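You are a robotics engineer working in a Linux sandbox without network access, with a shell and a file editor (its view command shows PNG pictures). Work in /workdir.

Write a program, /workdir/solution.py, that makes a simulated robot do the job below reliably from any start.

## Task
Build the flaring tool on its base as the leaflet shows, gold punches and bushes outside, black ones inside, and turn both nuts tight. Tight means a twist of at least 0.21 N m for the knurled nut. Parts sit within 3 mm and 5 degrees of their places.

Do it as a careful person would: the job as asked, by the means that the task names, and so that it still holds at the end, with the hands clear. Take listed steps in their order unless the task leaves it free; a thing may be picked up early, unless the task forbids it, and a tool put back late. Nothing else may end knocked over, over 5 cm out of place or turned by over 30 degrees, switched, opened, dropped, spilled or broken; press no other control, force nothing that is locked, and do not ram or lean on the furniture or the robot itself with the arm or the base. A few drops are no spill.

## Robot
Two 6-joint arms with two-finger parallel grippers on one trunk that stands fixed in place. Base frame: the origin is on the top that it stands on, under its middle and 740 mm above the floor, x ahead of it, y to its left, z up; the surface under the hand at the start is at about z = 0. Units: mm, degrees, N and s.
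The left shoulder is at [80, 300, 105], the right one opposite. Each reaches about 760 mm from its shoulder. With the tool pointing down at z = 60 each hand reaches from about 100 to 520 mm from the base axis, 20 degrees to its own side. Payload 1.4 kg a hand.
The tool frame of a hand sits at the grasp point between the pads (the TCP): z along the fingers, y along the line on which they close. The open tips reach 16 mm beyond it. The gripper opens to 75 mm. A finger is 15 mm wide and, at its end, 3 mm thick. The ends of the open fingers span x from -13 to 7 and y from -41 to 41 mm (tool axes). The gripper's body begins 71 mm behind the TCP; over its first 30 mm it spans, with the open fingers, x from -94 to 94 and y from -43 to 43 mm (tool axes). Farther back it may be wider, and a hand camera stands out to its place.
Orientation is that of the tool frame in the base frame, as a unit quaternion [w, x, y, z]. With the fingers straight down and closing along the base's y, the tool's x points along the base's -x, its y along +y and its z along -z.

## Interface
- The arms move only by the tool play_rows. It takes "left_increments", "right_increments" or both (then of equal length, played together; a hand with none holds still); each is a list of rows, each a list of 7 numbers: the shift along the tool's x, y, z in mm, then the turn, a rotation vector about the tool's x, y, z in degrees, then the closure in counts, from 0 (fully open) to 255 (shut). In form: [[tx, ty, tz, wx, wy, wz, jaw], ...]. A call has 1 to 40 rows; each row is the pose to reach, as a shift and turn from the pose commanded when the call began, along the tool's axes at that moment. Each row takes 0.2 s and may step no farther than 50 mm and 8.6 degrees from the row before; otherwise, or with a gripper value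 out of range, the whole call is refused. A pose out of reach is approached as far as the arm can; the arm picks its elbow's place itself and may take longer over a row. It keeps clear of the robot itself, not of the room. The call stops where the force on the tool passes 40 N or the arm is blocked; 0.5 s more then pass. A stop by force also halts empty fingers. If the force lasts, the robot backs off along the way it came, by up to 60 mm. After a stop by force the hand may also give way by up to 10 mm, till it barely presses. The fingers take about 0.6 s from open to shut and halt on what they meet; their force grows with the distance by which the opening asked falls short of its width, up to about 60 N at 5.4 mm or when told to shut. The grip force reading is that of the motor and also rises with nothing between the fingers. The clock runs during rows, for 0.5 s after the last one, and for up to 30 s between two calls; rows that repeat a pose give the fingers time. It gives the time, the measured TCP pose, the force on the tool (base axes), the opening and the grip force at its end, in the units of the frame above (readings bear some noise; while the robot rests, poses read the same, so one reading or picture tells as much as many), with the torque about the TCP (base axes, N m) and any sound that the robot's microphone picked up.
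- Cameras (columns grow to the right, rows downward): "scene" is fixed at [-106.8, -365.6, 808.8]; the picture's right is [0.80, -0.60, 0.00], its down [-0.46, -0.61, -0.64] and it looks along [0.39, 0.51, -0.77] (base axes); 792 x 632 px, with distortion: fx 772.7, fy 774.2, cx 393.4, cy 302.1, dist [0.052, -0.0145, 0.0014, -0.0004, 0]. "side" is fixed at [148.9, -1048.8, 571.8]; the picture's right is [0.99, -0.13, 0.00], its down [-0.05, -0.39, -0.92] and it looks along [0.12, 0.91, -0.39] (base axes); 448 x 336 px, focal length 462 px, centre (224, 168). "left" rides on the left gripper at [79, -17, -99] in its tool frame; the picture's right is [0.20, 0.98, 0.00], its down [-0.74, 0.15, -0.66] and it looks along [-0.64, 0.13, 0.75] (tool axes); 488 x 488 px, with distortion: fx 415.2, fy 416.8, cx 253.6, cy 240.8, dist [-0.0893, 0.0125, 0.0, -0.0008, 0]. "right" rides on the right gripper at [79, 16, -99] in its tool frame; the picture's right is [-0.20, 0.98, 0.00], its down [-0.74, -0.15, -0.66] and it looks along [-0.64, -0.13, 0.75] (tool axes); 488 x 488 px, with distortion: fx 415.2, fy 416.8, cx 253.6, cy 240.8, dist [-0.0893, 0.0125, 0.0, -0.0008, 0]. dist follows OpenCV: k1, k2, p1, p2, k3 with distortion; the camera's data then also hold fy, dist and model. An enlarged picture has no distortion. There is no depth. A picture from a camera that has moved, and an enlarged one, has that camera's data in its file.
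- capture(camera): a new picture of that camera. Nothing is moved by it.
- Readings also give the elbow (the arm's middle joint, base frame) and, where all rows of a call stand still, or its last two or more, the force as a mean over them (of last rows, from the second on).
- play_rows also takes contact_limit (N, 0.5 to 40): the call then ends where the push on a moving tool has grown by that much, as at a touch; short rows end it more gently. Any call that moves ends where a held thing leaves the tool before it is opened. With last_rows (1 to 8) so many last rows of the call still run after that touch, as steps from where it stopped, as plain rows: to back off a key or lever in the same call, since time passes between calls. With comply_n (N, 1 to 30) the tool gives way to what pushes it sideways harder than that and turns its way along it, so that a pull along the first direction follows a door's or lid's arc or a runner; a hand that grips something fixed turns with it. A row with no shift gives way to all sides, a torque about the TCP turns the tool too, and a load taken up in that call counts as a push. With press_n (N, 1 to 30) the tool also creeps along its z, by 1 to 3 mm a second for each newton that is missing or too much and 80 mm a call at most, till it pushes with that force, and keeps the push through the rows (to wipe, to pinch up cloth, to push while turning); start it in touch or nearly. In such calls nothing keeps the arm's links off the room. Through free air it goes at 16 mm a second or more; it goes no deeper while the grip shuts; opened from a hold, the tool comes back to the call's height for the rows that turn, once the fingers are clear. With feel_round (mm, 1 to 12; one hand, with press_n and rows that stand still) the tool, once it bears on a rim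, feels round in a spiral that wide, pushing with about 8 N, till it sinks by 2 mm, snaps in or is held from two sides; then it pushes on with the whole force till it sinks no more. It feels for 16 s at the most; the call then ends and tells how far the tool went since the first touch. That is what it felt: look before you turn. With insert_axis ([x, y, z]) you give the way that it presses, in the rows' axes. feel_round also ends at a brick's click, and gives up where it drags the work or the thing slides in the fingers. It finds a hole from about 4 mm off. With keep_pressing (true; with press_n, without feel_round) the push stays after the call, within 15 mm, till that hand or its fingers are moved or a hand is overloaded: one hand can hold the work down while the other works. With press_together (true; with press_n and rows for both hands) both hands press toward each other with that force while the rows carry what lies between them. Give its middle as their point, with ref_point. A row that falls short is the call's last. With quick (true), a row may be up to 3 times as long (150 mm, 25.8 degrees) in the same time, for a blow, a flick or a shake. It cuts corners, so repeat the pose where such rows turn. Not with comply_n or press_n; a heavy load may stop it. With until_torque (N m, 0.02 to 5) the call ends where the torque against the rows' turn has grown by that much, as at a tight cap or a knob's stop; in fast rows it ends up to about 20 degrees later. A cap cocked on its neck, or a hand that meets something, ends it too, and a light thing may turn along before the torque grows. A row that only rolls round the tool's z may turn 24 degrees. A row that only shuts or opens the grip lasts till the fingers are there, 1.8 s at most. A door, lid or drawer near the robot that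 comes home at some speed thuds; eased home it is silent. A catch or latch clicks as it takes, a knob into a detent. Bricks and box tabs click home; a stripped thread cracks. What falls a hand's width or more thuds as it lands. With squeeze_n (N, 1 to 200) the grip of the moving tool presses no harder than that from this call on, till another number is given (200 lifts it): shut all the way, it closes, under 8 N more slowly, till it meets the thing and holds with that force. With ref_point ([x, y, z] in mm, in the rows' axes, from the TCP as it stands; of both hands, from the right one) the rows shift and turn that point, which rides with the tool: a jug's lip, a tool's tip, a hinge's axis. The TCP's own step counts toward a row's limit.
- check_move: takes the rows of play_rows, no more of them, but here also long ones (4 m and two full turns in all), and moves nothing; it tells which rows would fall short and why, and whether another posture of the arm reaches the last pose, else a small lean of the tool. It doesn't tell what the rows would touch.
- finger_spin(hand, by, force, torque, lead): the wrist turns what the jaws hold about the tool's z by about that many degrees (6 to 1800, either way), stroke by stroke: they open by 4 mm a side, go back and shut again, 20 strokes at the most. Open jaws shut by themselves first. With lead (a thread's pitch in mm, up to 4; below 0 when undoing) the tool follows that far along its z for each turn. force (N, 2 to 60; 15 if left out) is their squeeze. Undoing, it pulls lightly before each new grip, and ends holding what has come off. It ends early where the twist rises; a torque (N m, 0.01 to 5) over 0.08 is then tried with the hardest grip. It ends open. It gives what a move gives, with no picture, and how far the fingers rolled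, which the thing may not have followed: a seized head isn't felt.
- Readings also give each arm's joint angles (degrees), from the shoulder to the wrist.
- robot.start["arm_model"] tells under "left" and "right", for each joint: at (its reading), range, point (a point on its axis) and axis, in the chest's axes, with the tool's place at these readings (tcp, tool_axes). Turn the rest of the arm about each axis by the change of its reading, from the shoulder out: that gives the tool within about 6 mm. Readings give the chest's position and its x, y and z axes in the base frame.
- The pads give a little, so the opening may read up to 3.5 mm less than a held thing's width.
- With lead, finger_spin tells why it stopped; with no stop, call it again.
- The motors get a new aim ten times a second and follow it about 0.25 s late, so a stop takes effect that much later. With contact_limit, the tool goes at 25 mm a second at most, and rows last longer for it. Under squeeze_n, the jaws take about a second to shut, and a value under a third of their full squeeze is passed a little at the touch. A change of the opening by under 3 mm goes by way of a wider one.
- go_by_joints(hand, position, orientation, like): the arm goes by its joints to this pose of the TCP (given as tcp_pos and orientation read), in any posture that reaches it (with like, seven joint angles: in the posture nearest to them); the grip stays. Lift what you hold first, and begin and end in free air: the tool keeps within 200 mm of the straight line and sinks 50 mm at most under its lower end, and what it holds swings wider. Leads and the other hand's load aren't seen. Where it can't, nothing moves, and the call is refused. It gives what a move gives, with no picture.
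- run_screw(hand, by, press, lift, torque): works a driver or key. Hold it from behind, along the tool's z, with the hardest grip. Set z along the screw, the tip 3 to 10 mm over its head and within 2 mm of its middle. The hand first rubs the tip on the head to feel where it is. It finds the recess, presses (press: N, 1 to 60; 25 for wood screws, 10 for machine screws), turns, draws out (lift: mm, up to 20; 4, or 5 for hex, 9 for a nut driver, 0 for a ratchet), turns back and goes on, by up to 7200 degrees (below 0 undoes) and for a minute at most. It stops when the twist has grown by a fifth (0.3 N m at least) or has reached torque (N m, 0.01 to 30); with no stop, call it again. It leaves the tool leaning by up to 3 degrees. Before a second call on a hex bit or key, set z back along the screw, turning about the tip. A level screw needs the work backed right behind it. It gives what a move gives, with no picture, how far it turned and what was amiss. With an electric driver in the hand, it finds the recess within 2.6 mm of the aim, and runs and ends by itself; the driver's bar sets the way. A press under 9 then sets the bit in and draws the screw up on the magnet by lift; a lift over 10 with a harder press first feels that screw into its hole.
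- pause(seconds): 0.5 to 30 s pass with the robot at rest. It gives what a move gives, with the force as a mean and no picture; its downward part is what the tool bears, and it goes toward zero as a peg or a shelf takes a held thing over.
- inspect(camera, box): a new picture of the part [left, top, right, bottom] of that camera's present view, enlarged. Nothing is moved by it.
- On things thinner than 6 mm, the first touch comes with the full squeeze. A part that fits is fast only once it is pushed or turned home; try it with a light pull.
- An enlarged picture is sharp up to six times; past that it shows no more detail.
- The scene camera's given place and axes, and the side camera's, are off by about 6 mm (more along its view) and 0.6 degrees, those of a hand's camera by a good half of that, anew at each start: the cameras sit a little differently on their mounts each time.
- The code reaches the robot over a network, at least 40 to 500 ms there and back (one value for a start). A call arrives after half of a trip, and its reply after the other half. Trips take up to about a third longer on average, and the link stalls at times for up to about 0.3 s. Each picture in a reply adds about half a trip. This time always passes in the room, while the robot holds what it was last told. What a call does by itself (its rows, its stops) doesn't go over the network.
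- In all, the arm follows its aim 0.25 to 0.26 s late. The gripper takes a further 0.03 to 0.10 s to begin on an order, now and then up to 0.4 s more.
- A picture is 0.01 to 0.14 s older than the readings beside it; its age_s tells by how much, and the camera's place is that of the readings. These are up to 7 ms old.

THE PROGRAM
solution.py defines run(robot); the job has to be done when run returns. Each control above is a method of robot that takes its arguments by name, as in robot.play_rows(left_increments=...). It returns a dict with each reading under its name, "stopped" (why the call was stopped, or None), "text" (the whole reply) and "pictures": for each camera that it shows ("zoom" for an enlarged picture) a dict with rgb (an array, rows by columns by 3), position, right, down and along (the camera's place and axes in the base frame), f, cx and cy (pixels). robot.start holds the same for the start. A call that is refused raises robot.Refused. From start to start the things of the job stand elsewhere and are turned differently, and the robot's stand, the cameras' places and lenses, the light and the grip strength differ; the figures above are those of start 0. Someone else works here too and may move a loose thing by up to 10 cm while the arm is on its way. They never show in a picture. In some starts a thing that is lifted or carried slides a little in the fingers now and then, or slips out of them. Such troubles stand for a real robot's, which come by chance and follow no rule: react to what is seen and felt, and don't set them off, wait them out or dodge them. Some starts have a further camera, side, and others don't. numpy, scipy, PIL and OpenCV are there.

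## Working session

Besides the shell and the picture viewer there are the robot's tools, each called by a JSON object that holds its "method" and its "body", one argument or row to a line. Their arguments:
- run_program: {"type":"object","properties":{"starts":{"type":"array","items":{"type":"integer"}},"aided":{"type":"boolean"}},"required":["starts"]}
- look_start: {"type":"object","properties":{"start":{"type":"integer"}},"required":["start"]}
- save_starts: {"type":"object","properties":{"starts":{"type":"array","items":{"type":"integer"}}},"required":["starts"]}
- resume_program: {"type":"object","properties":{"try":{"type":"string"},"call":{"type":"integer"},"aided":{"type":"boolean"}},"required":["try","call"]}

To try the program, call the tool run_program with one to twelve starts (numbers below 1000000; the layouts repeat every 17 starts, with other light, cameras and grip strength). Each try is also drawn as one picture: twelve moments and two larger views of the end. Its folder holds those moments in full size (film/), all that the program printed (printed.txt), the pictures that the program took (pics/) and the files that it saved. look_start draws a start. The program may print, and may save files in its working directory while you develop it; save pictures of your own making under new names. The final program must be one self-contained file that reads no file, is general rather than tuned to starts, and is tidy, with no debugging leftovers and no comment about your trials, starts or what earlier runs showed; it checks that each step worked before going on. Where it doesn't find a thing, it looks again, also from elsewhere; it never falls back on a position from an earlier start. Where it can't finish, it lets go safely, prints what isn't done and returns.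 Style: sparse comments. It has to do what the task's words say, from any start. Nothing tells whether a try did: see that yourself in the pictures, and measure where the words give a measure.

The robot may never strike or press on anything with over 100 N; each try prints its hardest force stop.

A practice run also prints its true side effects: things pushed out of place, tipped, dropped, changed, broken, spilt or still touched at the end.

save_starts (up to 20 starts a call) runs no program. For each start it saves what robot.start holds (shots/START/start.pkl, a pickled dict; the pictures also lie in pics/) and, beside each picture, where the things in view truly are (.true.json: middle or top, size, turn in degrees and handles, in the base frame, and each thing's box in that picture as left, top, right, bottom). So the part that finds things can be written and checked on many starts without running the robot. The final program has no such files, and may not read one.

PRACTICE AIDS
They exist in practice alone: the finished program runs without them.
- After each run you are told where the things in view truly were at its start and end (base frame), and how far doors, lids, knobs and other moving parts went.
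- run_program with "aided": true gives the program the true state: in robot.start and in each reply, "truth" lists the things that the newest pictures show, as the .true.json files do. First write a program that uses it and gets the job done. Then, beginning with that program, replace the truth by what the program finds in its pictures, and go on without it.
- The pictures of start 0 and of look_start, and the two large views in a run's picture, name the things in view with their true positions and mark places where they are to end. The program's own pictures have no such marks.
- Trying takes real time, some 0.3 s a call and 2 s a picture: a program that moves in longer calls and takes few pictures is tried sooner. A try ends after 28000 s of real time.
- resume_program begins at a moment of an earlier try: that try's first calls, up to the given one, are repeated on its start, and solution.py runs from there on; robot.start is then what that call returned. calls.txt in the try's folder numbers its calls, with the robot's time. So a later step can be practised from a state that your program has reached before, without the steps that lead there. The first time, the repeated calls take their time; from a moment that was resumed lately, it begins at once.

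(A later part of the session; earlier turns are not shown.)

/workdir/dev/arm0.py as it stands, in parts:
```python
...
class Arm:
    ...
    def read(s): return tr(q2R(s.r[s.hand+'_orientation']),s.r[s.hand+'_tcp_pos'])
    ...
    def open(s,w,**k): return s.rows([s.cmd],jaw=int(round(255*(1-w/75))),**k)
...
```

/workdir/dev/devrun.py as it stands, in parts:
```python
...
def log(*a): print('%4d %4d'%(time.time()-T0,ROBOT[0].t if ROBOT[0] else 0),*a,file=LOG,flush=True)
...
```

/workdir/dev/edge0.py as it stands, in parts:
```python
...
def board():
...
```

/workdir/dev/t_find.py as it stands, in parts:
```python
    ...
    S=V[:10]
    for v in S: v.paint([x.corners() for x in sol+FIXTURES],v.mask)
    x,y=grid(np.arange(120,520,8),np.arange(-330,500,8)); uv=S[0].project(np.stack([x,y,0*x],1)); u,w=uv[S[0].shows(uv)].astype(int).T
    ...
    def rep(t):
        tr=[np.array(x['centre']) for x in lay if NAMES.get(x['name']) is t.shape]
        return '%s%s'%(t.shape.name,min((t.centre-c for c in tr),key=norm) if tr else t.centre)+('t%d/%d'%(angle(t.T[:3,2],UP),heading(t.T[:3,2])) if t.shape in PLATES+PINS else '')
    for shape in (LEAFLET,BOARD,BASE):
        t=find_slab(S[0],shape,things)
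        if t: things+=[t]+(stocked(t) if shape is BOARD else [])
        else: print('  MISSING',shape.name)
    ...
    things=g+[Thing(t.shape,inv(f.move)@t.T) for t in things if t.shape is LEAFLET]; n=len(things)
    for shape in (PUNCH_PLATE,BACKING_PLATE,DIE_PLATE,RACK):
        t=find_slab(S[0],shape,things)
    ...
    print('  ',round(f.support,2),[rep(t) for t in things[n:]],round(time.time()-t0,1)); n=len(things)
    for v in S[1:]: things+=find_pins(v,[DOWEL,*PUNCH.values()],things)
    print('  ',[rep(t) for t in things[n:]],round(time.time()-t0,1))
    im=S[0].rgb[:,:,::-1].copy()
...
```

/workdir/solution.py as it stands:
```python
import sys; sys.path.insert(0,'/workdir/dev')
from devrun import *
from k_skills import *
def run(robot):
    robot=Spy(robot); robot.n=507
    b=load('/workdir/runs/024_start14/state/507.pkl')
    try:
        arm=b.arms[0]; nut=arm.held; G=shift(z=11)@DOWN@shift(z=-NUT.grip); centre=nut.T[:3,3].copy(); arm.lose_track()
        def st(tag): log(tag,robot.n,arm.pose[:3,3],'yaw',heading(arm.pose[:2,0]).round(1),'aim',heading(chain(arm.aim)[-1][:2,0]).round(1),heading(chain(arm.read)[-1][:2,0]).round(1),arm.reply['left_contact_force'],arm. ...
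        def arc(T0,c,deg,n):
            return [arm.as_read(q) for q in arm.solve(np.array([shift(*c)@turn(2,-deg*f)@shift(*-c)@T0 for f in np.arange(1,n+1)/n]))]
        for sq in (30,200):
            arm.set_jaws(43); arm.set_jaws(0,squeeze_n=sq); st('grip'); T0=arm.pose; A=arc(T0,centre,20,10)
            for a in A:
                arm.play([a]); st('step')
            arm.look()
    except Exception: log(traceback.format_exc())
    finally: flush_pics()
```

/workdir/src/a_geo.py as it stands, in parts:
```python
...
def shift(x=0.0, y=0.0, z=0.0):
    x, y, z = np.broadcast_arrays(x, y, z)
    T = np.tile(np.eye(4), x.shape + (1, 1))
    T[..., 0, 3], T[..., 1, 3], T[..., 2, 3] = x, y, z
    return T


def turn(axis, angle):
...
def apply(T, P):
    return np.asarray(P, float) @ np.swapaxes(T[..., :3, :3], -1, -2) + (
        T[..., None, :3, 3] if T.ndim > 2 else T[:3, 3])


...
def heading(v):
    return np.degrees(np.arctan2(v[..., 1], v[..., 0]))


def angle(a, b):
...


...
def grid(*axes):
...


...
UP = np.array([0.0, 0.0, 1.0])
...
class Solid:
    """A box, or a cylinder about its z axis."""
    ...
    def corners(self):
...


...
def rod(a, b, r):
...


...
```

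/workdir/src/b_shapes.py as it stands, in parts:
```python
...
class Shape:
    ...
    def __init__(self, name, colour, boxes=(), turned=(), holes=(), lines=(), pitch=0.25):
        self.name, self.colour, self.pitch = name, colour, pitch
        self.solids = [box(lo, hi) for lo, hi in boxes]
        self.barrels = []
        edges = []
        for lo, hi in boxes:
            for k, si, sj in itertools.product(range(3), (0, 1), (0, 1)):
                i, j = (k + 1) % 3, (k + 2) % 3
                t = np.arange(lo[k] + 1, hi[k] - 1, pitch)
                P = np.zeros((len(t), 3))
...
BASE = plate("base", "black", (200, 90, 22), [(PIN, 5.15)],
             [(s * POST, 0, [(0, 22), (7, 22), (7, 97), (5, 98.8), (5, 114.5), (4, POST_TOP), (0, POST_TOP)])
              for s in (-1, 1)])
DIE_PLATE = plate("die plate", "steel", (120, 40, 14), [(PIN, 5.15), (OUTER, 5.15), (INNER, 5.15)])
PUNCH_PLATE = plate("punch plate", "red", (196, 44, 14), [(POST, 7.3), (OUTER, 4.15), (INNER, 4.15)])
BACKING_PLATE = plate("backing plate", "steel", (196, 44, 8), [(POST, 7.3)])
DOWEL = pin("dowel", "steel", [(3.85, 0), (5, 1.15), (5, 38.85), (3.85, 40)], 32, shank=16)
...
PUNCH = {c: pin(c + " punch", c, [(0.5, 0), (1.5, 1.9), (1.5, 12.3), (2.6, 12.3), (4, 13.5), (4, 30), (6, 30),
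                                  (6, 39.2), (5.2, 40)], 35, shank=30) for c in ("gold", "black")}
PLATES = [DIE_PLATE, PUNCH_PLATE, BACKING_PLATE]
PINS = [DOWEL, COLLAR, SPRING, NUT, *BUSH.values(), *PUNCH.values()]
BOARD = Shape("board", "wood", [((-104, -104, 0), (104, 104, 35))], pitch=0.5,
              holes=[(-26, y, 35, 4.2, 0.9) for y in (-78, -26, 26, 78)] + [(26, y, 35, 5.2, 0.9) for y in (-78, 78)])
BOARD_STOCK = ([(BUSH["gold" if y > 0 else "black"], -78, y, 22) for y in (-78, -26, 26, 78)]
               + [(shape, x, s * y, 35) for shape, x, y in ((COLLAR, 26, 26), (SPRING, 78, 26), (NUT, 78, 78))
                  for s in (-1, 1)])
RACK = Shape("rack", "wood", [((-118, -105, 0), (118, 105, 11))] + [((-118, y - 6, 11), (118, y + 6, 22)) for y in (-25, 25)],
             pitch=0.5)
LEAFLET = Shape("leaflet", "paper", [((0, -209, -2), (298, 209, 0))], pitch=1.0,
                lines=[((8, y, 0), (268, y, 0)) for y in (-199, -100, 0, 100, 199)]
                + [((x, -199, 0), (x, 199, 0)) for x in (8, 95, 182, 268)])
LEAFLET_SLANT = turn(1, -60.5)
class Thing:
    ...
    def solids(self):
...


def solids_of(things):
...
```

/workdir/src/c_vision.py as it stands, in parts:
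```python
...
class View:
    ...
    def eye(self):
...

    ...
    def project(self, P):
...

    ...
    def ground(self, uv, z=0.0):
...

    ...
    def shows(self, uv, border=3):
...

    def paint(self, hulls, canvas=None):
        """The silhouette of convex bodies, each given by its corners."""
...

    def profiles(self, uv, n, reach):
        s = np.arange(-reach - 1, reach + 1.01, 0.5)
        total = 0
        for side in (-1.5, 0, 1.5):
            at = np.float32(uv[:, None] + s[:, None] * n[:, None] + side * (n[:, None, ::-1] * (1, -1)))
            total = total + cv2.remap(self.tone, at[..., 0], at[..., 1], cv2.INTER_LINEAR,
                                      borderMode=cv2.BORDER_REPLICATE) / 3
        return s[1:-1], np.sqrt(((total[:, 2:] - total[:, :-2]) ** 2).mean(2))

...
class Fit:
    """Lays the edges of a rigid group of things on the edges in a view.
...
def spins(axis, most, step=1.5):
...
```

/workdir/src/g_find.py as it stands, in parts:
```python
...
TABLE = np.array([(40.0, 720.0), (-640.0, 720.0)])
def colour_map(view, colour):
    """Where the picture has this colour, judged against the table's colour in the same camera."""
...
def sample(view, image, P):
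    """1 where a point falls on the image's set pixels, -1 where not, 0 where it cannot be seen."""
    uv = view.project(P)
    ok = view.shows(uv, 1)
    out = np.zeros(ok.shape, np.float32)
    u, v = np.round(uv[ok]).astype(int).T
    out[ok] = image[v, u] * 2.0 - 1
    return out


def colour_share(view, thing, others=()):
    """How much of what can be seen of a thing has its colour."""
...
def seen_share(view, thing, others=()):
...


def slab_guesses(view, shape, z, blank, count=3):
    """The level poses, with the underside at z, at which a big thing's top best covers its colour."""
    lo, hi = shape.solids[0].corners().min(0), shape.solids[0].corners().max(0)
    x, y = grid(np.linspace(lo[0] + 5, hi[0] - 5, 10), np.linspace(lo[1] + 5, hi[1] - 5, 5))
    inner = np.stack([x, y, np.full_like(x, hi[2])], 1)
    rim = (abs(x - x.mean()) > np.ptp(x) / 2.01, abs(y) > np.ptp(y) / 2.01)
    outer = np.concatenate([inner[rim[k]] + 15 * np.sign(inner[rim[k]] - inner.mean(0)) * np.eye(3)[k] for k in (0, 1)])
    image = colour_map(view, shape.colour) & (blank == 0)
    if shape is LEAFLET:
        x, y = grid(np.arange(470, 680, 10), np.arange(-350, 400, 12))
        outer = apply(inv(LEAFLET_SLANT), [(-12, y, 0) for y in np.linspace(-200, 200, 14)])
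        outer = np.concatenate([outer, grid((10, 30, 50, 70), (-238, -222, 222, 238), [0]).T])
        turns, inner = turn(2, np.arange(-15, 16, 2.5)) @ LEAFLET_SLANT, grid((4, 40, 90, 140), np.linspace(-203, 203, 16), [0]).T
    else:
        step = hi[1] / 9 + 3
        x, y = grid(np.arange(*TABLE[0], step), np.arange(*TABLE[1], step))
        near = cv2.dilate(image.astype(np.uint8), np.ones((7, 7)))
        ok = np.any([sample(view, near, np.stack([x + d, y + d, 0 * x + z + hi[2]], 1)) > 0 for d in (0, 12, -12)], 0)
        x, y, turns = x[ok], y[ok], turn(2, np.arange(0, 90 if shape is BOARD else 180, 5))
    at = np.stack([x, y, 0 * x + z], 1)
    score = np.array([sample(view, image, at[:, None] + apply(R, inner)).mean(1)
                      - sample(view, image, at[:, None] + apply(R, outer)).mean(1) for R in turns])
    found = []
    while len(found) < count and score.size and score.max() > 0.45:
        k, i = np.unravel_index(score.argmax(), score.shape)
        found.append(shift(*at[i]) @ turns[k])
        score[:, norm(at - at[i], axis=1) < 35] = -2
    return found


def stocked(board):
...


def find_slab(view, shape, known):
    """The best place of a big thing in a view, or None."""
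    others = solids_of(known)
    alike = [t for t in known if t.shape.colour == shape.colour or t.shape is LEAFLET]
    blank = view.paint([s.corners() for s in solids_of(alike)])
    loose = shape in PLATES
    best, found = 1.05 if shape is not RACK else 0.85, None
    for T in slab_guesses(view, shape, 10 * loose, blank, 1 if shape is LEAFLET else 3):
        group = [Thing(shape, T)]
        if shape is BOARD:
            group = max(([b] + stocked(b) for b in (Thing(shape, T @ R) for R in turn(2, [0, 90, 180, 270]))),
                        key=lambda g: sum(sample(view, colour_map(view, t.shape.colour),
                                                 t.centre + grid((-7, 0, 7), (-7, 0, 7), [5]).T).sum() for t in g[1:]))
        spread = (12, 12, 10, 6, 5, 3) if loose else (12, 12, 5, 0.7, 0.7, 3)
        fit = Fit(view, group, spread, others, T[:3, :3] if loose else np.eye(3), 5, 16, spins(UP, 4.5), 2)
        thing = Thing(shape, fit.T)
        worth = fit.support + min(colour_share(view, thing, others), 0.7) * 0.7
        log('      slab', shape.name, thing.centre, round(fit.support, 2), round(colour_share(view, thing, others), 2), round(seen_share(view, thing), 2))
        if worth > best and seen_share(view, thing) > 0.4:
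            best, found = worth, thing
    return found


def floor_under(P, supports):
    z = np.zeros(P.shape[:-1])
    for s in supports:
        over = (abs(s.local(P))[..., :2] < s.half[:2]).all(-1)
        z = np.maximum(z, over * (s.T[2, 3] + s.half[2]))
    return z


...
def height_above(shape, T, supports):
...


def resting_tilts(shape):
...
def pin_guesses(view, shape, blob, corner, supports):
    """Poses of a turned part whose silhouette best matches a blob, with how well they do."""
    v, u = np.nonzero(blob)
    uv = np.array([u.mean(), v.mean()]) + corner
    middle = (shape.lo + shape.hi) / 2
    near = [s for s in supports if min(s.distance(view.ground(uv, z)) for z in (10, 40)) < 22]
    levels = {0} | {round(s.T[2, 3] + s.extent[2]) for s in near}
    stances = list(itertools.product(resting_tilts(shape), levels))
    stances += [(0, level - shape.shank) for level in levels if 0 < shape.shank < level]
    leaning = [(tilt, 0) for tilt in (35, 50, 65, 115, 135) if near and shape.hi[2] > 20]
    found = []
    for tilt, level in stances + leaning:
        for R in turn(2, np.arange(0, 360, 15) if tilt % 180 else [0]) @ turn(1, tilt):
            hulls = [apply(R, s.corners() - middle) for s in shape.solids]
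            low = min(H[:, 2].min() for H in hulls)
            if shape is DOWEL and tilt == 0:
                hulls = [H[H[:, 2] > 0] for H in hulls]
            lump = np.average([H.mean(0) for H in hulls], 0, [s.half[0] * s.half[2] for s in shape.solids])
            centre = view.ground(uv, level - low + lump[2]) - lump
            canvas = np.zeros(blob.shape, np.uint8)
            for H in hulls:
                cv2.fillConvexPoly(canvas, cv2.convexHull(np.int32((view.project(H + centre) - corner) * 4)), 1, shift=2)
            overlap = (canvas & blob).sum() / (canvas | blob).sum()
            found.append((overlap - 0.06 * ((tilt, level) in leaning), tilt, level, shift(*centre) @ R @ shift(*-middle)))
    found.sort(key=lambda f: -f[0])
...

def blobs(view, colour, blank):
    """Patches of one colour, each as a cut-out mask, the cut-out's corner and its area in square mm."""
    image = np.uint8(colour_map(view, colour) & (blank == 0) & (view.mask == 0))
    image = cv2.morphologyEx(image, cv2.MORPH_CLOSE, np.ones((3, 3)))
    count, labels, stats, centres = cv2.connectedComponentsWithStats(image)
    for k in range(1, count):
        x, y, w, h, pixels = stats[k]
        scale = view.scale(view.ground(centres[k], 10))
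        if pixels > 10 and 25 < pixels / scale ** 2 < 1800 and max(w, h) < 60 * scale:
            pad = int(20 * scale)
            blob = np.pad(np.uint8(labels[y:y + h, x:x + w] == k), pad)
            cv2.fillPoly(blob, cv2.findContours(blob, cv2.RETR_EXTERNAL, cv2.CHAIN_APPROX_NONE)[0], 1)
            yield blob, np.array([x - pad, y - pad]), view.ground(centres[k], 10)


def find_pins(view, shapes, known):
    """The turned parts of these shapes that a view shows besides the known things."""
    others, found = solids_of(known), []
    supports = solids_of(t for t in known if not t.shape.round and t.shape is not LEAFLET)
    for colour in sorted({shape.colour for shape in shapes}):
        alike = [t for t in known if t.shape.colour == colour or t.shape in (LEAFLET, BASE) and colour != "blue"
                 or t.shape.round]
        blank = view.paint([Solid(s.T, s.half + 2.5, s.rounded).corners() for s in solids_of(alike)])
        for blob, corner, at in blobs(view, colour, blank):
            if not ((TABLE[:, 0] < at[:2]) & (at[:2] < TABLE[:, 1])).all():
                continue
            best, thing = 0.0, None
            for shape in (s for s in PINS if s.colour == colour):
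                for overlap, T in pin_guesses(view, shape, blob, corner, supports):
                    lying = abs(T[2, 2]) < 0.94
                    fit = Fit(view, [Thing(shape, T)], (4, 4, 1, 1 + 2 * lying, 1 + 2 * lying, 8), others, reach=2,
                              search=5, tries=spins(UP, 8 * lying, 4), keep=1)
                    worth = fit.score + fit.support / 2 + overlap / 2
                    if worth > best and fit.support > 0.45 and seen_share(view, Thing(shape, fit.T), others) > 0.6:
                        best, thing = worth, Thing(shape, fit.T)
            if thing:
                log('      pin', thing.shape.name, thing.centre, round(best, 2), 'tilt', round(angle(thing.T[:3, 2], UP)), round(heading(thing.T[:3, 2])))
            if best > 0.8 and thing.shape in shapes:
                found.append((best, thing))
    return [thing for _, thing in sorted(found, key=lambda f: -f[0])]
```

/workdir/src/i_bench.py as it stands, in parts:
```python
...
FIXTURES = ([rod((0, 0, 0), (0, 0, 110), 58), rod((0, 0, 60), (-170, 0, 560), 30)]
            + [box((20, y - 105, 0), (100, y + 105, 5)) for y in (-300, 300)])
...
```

View /tmp/m.jpg

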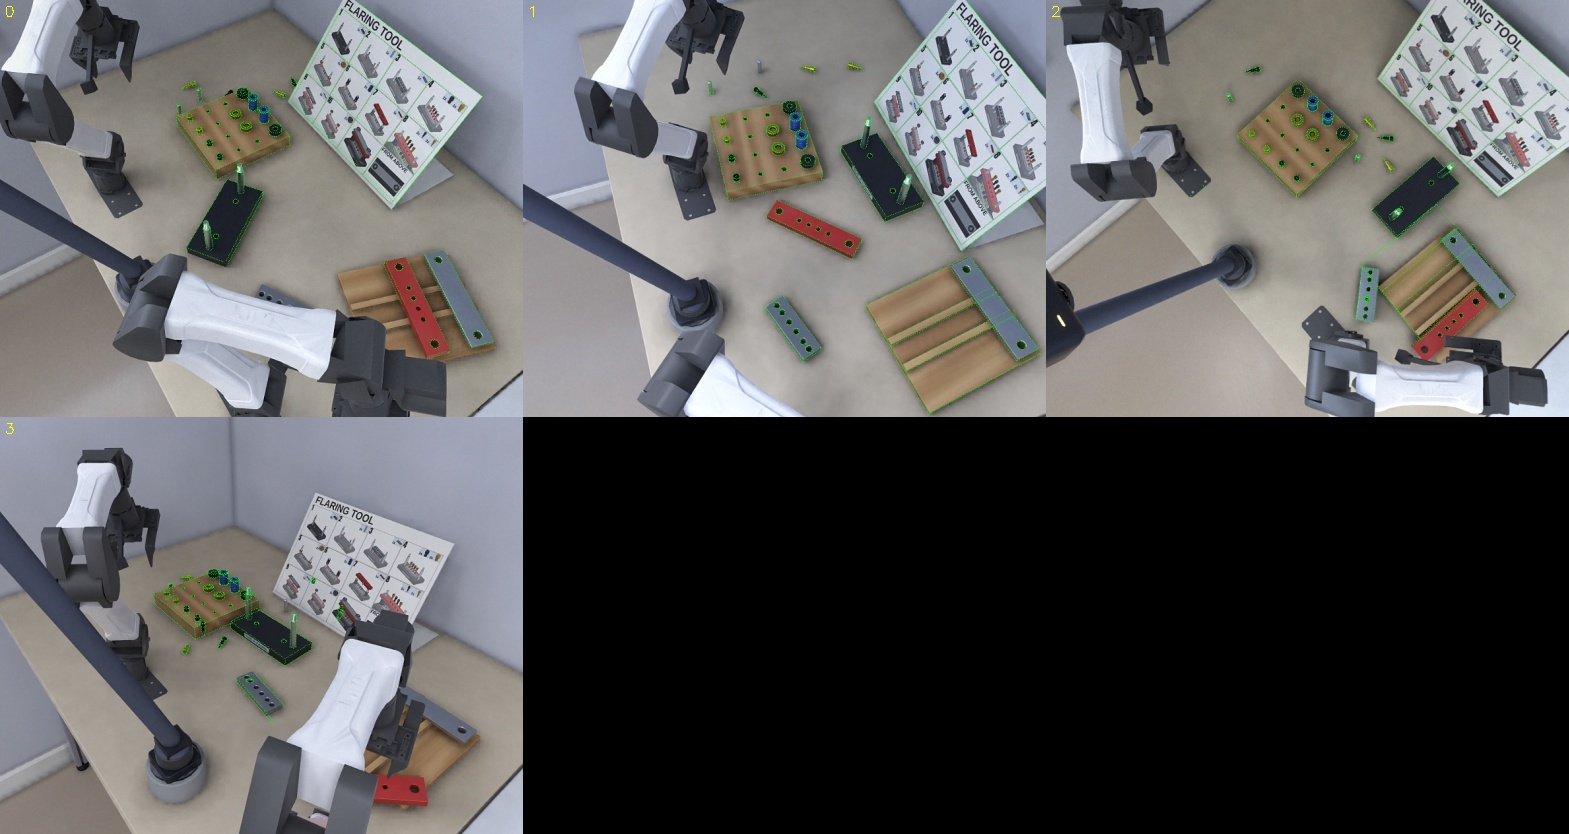

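```bash
cd /workdir; grep -n "squeeze\|post" runs/01[256]*/solution.py | cut -c1-220 | head; python - <<'E'
s=open('src/g_find.py').read()
a=s.index('def find_slab'); b=s.index('def floor_under')
s=s[:a]+'''def stock_votes(view, board):
    return sum(sample(view, colour_map(view, t.shape.colour), t.centre + grid((-7, 0, 7), (-7, 0, 7), [5]).T).sum()
               for t in stocked(board))


def find_slab(view, shape, known):
    """The best place of a big thing in a view, with its worth."""
    others = solids_of(known)
    alike = [t for t in known if t.shape.colour == shape.colour or t.shape is LEAFLET]
    loose, found = shape in PLATES, [(0.0, None)]
    guesses = slab_guesses(view, shape, 10 * loose, view.paint([s.corners() for s in solids_of(alike)]),
                           12 if shape is BOARD else 4)
    if shape is BOARD:
        guesses = [T @ R for T in guesses for R in turn(2, [0, 90, 180, 270])]
        guesses = sorted(guesses, key=lambda T: -stock_votes(view, Thing(shape, T)))[:3]
    for T in guesses:
        thing = Thing(shape, T)
        fit = Fit(view, [thing] + (stocked(thing) if shape is BOARD else []),
                  (12, 12, 10, 6, 5, 3) if loose else (12, 12, 5, 0.7, 0.7, 3), others,
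                  T[:3, :3] if loose else np.eye(3), 5, 16 if shape is not LEAFLET else 40, spins(UP, 4.5), 2)
        thing.T = fit.T
        log('      slab', shape.name, thing.centre, round(fit.support, 2), round(colour_share(view, thing, others), 2), round(seen_share(view, thing), 2))
        if seen_share(view, thing) > 0.4 and colour_share(view, thing, others) > 0.4:
            found.append((fit.support, thing))
        if found[-1][0] > 0.8:
            break
    return max(found, key=lambda f: f[0])


'''+s[b:]
s=s.replace('''    stances = list(itertools.product(resting_tilts(shape), levels))
    stances += [(0, level - shape.shank) for level in levels if 0 < shape.shank < level]
    leaning = [(tilt, 0) for tilt in (35, 50, 65, 115, 135) if near and shape.hi[2] > 20]
    found = []
    for tilt, level in stances + leaning:
''','''    stances = [(tilt, level, 0.1 * (tilt == 180)) for tilt in resting_tilts(shape) for level in levels]
    stances += [(0, level - shape.shank, 0.05) for level in levels if 0 < shape.shank < level]
    stances += [(tilt, 0, 0.12) for tilt in (35, 50, 65, 115, 135) if near and shape.hi[2] > 20]
    found = []
    for tilt, level, odd in stances:
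''')
a=s.index("            if shape is DOWEL and tilt == 0:\n"); b=s.index('def blobs')
s=s[:a]+'''            for cut in (-20, -5, 10) if shape is DOWEL and tilt == 0 else [-99]:
                part = [np.maximum(H, (-99, -99, cut)) for H in hulls]
                lump = np.average([H.mean(0) for H in part], 0, [s.half[0] * s.half[2] for s in shape.solids])
                centre = view.ground(uv, level - low + lump[2]) - lump
                canvas = np.zeros(blob.shape, np.uint8)
                for H in part:
                    outline = cv2.convexHull(np.int32((view.project(H + centre) - corner) * 4))
                    cv2.fillConvexPoly(canvas, outline, 1, shift=2)
                overlap = (canvas & blob).sum() / (canvas | blob).sum()
                found.append((overlap - odd, tilt, level, shift(*centre) @ R @ shift(*-middle)))
    found.sort(key=lambda f: -f[0])
    out = []
    for overlap, tilt, level, T in found[:60]:
        if overlap > max(0.25, found[0][0] - 0.25) and sum(o[1:3] == (tilt, level) for o in out) < 2:
            if level not in levels or -8 < height_above(shape, T, near) < 3:
                out.append((overlap, tilt, level, T))
    return [(overlap, T) for overlap, _, _, T in out[:5]]


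'''+s[b:]
a=s.index('def find_pins')
s=s[:a]+'''def find_pins(view, shapes, known):
    """The turned parts of these shapes that a view shows besides the known things, each with its worth."""
    others, found = solids_of(known), []
    supports = solids_of(t for t in known if not t.shape.round and t.shape is not LEAFLET)
    bores = [rod(apply(t.T, (x, y, z - 1)), apply(t.T, (x, y, z)), r + 2) for t in known for x, y, z, r, _ in t.shape.holes]
    for colour in sorted({shape.colour for shape in shapes}):
        alike = [t for t in known if t.shape.colour == colour or t.shape.round or t.shape is LEAFLET]
        covered = solids_of(alike) + bores + solids_of(t for t in known if t.shape is BASE)[1:]
        blank = view.paint([Solid(s.T, s.half + 2, s.rounded).corners() for s in covered])
        for blob, corner, at in blobs(view, colour, blank):
            if not ((TABLE[:, 0] < at[:2]) & (at[:2] < TABLE[:, 1])).all():
                continue
            fits = [(0.0, None)]
            for shape in (s for s in PINS if s.colour == colour):
                for overlap, T in pin_guesses(view, shape, blob, corner, supports):
                    lying = abs(T[2, 2]) < 0.94
                    fit = Fit(view, [Thing(shape, T)], (4, 4, 1, 1 + 2 * lying, 1 + 2 * lying, 8), others, reach=2,
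                              search=6, tries=spins(UP, 8 * lying, 4), keep=2 - lying)
                    if fit.support > 0.45 and seen_share(view, Thing(shape, fit.T), others) > 0.6:
                        fits.append((fit.score + fit.support / 2 + overlap / 2, Thing(shape, fit.T)))
            worth, thing = max(fits, key=lambda f: f[0])
            if thing:
                log('      pin', thing.shape.name, thing.centre, round(worth, 2), 'tilt', round(angle(thing.T[:3, 2], UP)), round(heading(thing.T[:3, 2])))
            if worth > 0.9 and thing.shape in shapes:
                found.append((worth, thing))
    return found
'''
open('src/g_find.py','w').write(s)
s=open('src/b_shapes.py').read()
s=s.replace("self.name, self.colour, self.pitch = name, colour, pitch","self.name, self.colour, self.pitch, self.holes = name, colour, pitch, holes")
open('src/b_shapes.py','w').write(s)

s=open('dev/t_find.py').read()
s=s.replace("t=find_slab(S[0],shape,things)\n        if t:","w,t=find_slab(S[0],shape,things)\n        if w>.55:")
s=s.replace("(PUNCH_PLATE,BACKING_PLATE,DIE_PLATE,RACK)","(PUNCH_PLATE,DIE_PLATE,BACKING_PLATE,RACK)")
s=s.replace("""    for v in S[1:]: things+=find_pins(v,[DOWEL,*PUNCH.values()],things)
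    print('  ',[rep(t) for t in things[n:]],round(time.time()-t0,1))""","""    c=sorted([x for v in S[1:] for x in find_pins(v,[DOWEL,*PUNCH.values()],things)],key=lambda x:-x[0]); things+=[t for w,t in c]
    print('  ',['%.2f '%w+rep(t) for w,t in c],round(time.time()-t0,1))""")
s=s.replace("v.paint([x.corners() for x in sol+FIXTURES],v.mask)","v.paint([x.corners() for x in sol+[Solid(x.T,x.half+8,x.rounded) for x in FIXTURES]],v.mask)")
open('dev/t_find.py','w').write(s)
E
python dev/t_find.py | sed "s/\[ */[/g; s/\. */ /g; s/'//g"
```

```text
start 1
  MISSING board
   [leaflet[645 -132 134 ], base[-13 9 -1 ]] 2 6
  MISSING punch plate
   0 88 [die plate[-2 -3 8 ]t0/42, backing plate[4 6 -10 ]t2/174, rack[307 -432 11 ]] 10 4
   [1 31 black punch[1 0 -0 ]t82/0, 1 26 gold punch[1 0 -0 ]t83/72, 1 18 gold punch[1 -2 -0 ]t83/60, 0 99 dowel[1 1 -0 ]t0/-55] 14 3
start 13
   [leaflet[669 -84 143 ], board[409 186 25 ], base[16 6 3 ]] 2 4
   0 9 [punch plate[-2 1 6 ]t1/0, die plate[-2 0 4 ]t3/137, backing plate[6 -6 -11 ]t1/145, rack[473 -464 12 ]] 6 9
   [1 30 black punch[0 -1 -0 ]t82/27, 1 27 black punch[0 -1 -0 ]t83/27, 1 27 black punch[0 -1 -0 ]t82/26, 1 26 black punch[-0 -1 -0 ]t83/-4, 1 24 dowel[0 -0 -0 ]t0/151, 1 24 black punch[0 -1 -0 ]t82/26, 1 23 dowel[0 -0 -0 ]t0/150, 1 22 gold punch[0 -0 -0 ]t82/-168, 1 19 gold punch[-0 -0 -0 ]t83/-125, 0 95 dowel[0 -0 -0 ]t0/-168] 13 5
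start 14
   [leaflet[648 68 138 ], board[382 210 22 ], base[2 -12 4 ]] 3 5
  MISSING die plate
  MISSING rack
   0 95 [punch plate[5 1 -9 ]t2/-150, backing plate[8 0 -11 ]t3/-57] 9 8
   [1 35 black punch[-1 -3 -0 ]t82/-111, 1 34 gold punch[0 -3 -0 ]t82/-73, 1 27 gold punch[1 -2 -0 ]t82/-12, 1 22 dowel[1 -0 -0 ]t0/-128, 1 21 dowel[1 -0 -0 ]t0/-86, 0 92 dowel[1 -1 -0 ]t0/-127] 13 1
start 15
   [leaflet[607 161 139 ], board[186 323 22 ], base[1 5 0 ]] 2 3
   0 92 [punch plate[-1 -3 6 ]t1/125, die plate[-0 -3 9 ]t2/100, backing plate[5 2 -8 ]t1/-152, rack[436 -184 9 ]] 6 7
   [1 46 black punch[-0 -1 -0 ]t83/120, 1 37 dowel[-0 -0 -0 ]t0/-14, 1 31 dowel[0 -0 -0 ]t0/-27, 1 27 gold punch[-0 -1 -0 ]t83/-43, 1 21 gold punch[-2 -1 -0 ]t82/146, 1 15 dowel[-0 -1 0 ]t0/45] 10 2
start 3
   [leaflet[611 134 132 ], board[348 431 15 ], base[3 4 -3 ]] 2 2
  MISSING rack
   0 89 [punch plate[-1 -2 7 ]t2/65, die plate[-0 -0 7 ]t3/-41, backing plate[4 2 -10 ]t1/-137] 6 7
   [1 31 gold punch[0 -0 -0 ]t82/176, 1 29 black punch[0 -0 -0 ]t82/-129, 1 28 black punch[1 1 -0 ]t83/105, 1 17 gold punch[-0 -1 -0 ]t83/119, 1 11 dowel[1 1 -0 ]t0/-20, 1 07 dowel[1 1 -0 ]t0/-31, 0 99 dowel[1 0 -0 ]t0/-23] 9 6
start 4
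   [leaflet[658 -98 135 ], board[321 126 15 ], base[2 -9 -2 ]] 1 9
   0 9 [punch plate[0 0 -2 ]t1/-46, die plate[-2 3 1 ]t3/106, backing plate[3 -2 -9 ]t3/135, rack[267 -368 10 ]] 4 9
   [1 34 black punch[1 -1 -0 ]t82/-48, 1 33 black punch[1 -1 -0 ]t83/-48, 1 32 black punch[1 -1 -0 ]t82/-48, 1 30 black punch[0 -1 -0 ]t82/-48, 1 26 gold punch[-0 -0 -0 ]t82/-103, 1 25 gold punch[-0 -0 -0 ]t82/-102, 1 25 dowel[0 -0 -0 ]t0/100, 1 24 black punch[1 -3 -0 ]t83/-32, 1 20 gold punch[1 -1 -0 ]t82/90, 1 01 dowel[1 -1 -0 ]t0/35, 0 93 dowel[1 -2 -0 ]t0/47] 11 9
start 9
  MISSING board
   [leaflet[620 160 139 ], base[10 2 3 ]] 2 7
  MISSING punch plate
  MISSING rack
   0 93 [die plate[-7 -8 11 ]t1/98, backing plate[15 4 -14 ]t1/-178] 6 6
   [1 45 gold punch[-0 -0 0 ]t82/-134, 1 43 black punch[0 0 -0 ]t83/29, 1 43 gold punch[-0 -0 0 ]t82/-134, 1 34 black punch[0 0 -0 ]t0/-85, 1 33 gold punch[1 -1 -0 ]t82/-56, 1 32 gold punch[1 -1 -0 ]t82/-56] 10 4
```

```bash
cd /workdir; python - <<'E'
s=open('src/g_find.py').read()
a=s.index('def slab_guesses'); b=s.index('def floor_under')
s=s[:a]+'''def slab_guesses(view, shape, z, known, count):
    """The level poses, with the underside at z, at which a big thing's top best covers its colour."""
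    lo, hi = shape.solids[0].corners().min(0), shape.solids[0].corners().max(0)
    x, y = grid(np.linspace(lo[0] + 5, hi[0] - 5, 10), np.linspace(lo[1] + 5, hi[1] - 5, 5))
    inner = np.stack([x, y, np.full_like(x, hi[2])], 1)
    rim = (abs(x - x.mean()) > np.ptp(x) / 2.01, abs(y) > np.ptp(y) / 2.01)
    outer = np.concatenate([inner[rim[k]] + 15 * np.sign(inner[rim[k]] - inner.mean(0)) * np.eye(3)[k] for k in (0, 1)])
    image = colour_map(view, shape.colour) * np.float32(2) - 1
    image[view.cover(t for t in known if t.shape.colour == shape.colour or t.shape is LEAFLET) > 0] = -1
    if shape is RACK:
        image[view.cover(t for t in known if t.shape in PLATES) > 0] = 0
    if shape is LEAFLET:
        x, y = grid(np.arange(470, 680, 10), np.arange(-350, 400, 12))
        inner = grid((4, 40, 90, 140), np.linspace(-203, 203, 16), [0]).T
        outer = np.concatenate([apply(inv(LEAFLET_SLANT), grid([-12], np.linspace(-200, 200, 14), [0]).T),
                                grid((10, 30, 50, 70), (-238, -222, 222, 238), [0]).T])
        turns = turn(2, np.arange(-15, 16, 2.5)) @ LEAFLET_SLANT
    else:
        x, y = grid(*(np.arange(*span, hi[1] / 13 + 3) for span in TABLE))
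        near = cv2.dilate(image, np.ones((7, 7)))
        ok = np.any([sample(view, near, np.stack([x + d, y + d, 0 * x + z + hi[2]], 1)) >= 0 for d in (0, 12, -12)], 0)
        ok &= view.shows(view.project(np.stack([x, y, 0 * x], 1)), 1) | (shape is RACK)
        x, y, turns = x[ok], y[ok], turn(2, np.arange(0, 360 if shape is BOARD else 180, 5))
    terms = [(image, inner), (-image, outer)]
    if shape is BOARD:
        terms += [(colour_map(view, colour) * np.float32(1.5),
                   np.concatenate([grid((u - 5, u + 5), (v - 5, v + 5), [w + part.hi[2] - 3]).T
                                   for part, u, v, w in BOARD_STOCK if part.colour == colour]))
                  for colour in ("gold", "blue", "black")]
    at = np.stack([x, y, 0 * x + z], 1)
    score = np.array([sum(sample(view, values, at[:, None] + apply(R, P)).mean(1) for values, P in terms) for R in turns])
    found = []
    while len(found) < count and score.size and score.max() > 0.4:
        k, i = np.unravel_index(score.argmax(), score.shape)
        found += [shift(*at[i]) @ turns[k] @ R for R in turn(2, [0, 90] if shape is RACK else [0])]
        score[:, norm(at - at[i], axis=1) < 30] = -2
    return found


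def stocked(board):
    return [Thing(shape, board.T @ shift(x, y, z), board) for shape, x, y, z in BOARD_STOCK]


def find_slab(view, shape, known):
    """The best place of a big thing in a view, with its worth."""
    others, loose, found = solids_of(known), shape in PLATES, [(0.0, None)]
    for T in slab_guesses(view, shape, 12 * loose, known, 4):
        thing = Thing(shape, T)
        fit = Fit(view, [thing] + (stocked(thing) if shape is BOARD else []),
                  (12, 12, 10, 6, 5, 3) if loose else (12, 12, 5, 0.7, 0.7, 3), others,
                  T[:3, :3] if loose else np.eye(3), 5, 16 if loose else 40, spins(UP, 4.5), 2)
        thing.T = fit.T
        log('      slab', shape.name, thing.centre, round(fit.support, 2), round(colour_share(view, thing, others), 2), round(seen_share(view, thing), 2))
        if seen_share(view, thing) > 0.4 and colour_share(view, thing, others) > 0.35:
            found.append((fit.support, thing))
        if found[-1][0] > 0.8:
            break
    return max(found, key=lambda f: f[0])


'''+s[b:]
s=s.replace('''    """1 where a point falls on the image's set pixels, -1 where not, 0 where it cannot be seen."""''','''    """The image's value where each point falls, 0 where it cannot be seen."""''').replace("out[ok] = image[v, u] * 2.0 - 1","out[ok] = image[v, u]")
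s=s.replace("for cut in (-20, -5, 10)","for cut in (-20, 3, 18)")
open('src/g_find.py','w').write(s)
s=open('src/c_vision.py').read()
s=s.replace('''    def profiles(self''','''    def cover(self, things):
        return self.paint([s.corners() for s in solids_of(things)])

    def profiles(self''')
open('src/c_vision.py','w').write(s)
E
python dev/t_find.py | sed "s/\[ */[/g; s/\. */ /g; s/'//g" | sed -E 's/[01] [0-9]+ (gold|black) punch[^,]*,? ?//g'
```

```text
start 1
   [leaflet[645 -132 134 ], board[382 139 17 ], base[-13 9 -0 ]] 4 8
  MISSING punch plate
  MISSING die plate
   0 88 [backing plate[4 6 -10 ]t2/174, rack[314 -433 9 ]] 21 0
   [1 12 dowel[1 0 0 ]t0/-26, 1 06 dowel[1 0 0 ]t0/0] 24 6
start 13
   [leaflet[670 -84 143 ], board[409 186 25 ], base[15 6 3 ]] 3 8
   0 9 [punch plate[-3 1 8 ]t1/1, die plate[-2 1 5 ]t3/138, backing plate[5 -5 -9 ]t1/150, rack[473 -464 11 ]] 11 6
   [1 34 dowel[0 -0 0 ]t0/140, 1 34 dowel[0 -0 0 ]t0/141, 1 08 dowel[0 -0 0 ]t0/167] 17 5
start 14
   [leaflet[648 68 138 ], board[382 259 26 ], base[2 -12 4 ]] 2 9
  MISSING punch plate
  MISSING die plate
   0 95 [backing plate[6 0 -8 ]t2/-169, rack[418 -325 13 ]] 12 6
   [1 42 dowel[1 -1 0 ]t0/97, 1 42 dowel[1 -1 0 ]t0/1, 1 16 dowel[1 -2 0 ]t0/103] 15 8
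start 15
   [leaflet[607 161 139 ], board[238 319 22 ], base[1 5 0 ]] 3 7
   0 92 [punch plate[-1 -4 8 ]t2/120, die plate[-0 -3 9 ]t0/100, backing plate[4 2 -6 ]t1/-161, rack[436 -184 9 ]] 14 3
   [1 37 dowel[-0 -0 -0 ]t0/-14, 1 31 dowel[0 -0 -0 ]t0/-27, 1 13 dowel[-0 -0 -0 ]t0/-70] 17 9
start 3
   [leaflet[611 134 132 ], board[348 431 14 ], base[3 4 -3 ]] 4 2
  MISSING die plate
   0 89 [punch plate[-1 -3 9 ]t2/63, backing plate[4 2 -9 ]t1/-140, rack[374 -177 8 ]] 14 5
   [1 31 dowel[1 0 0 ]t0/18, 1 24 dowel[1 1 0 ]t0/-2, 1 20 dowel[1 0 0 ]t0/12, 
start 4
   [leaflet[658 -98 135 ], board[321 126 15 ], base[2 -9 -2 ]] 4 7
   0 9 [punch plate[-0 1 0 ]t2/-51, die plate[-2 3 3 ]t3/130, backing plate[3 -2 -8 ]t3/135, rack[329 -372 9 ]] 15 6
   [1 35 dowel[0 -0 0 ]t0/93, 1 12 dowel[1 -2 0 ]t0/53, 1 04 dowel[1 -2 0 ]t0/50] 26 1
start 9
   [leaflet[620 160 139 ], board[353 431 21 ], base[9 2 3 ]] 3 0
  MISSING punch plate
  MISSING rack
   0 93 [die plate[-8 -10 13 ]t1/95, backing plate[27 -1 -8 ]t1/49] 12 8
   [
```

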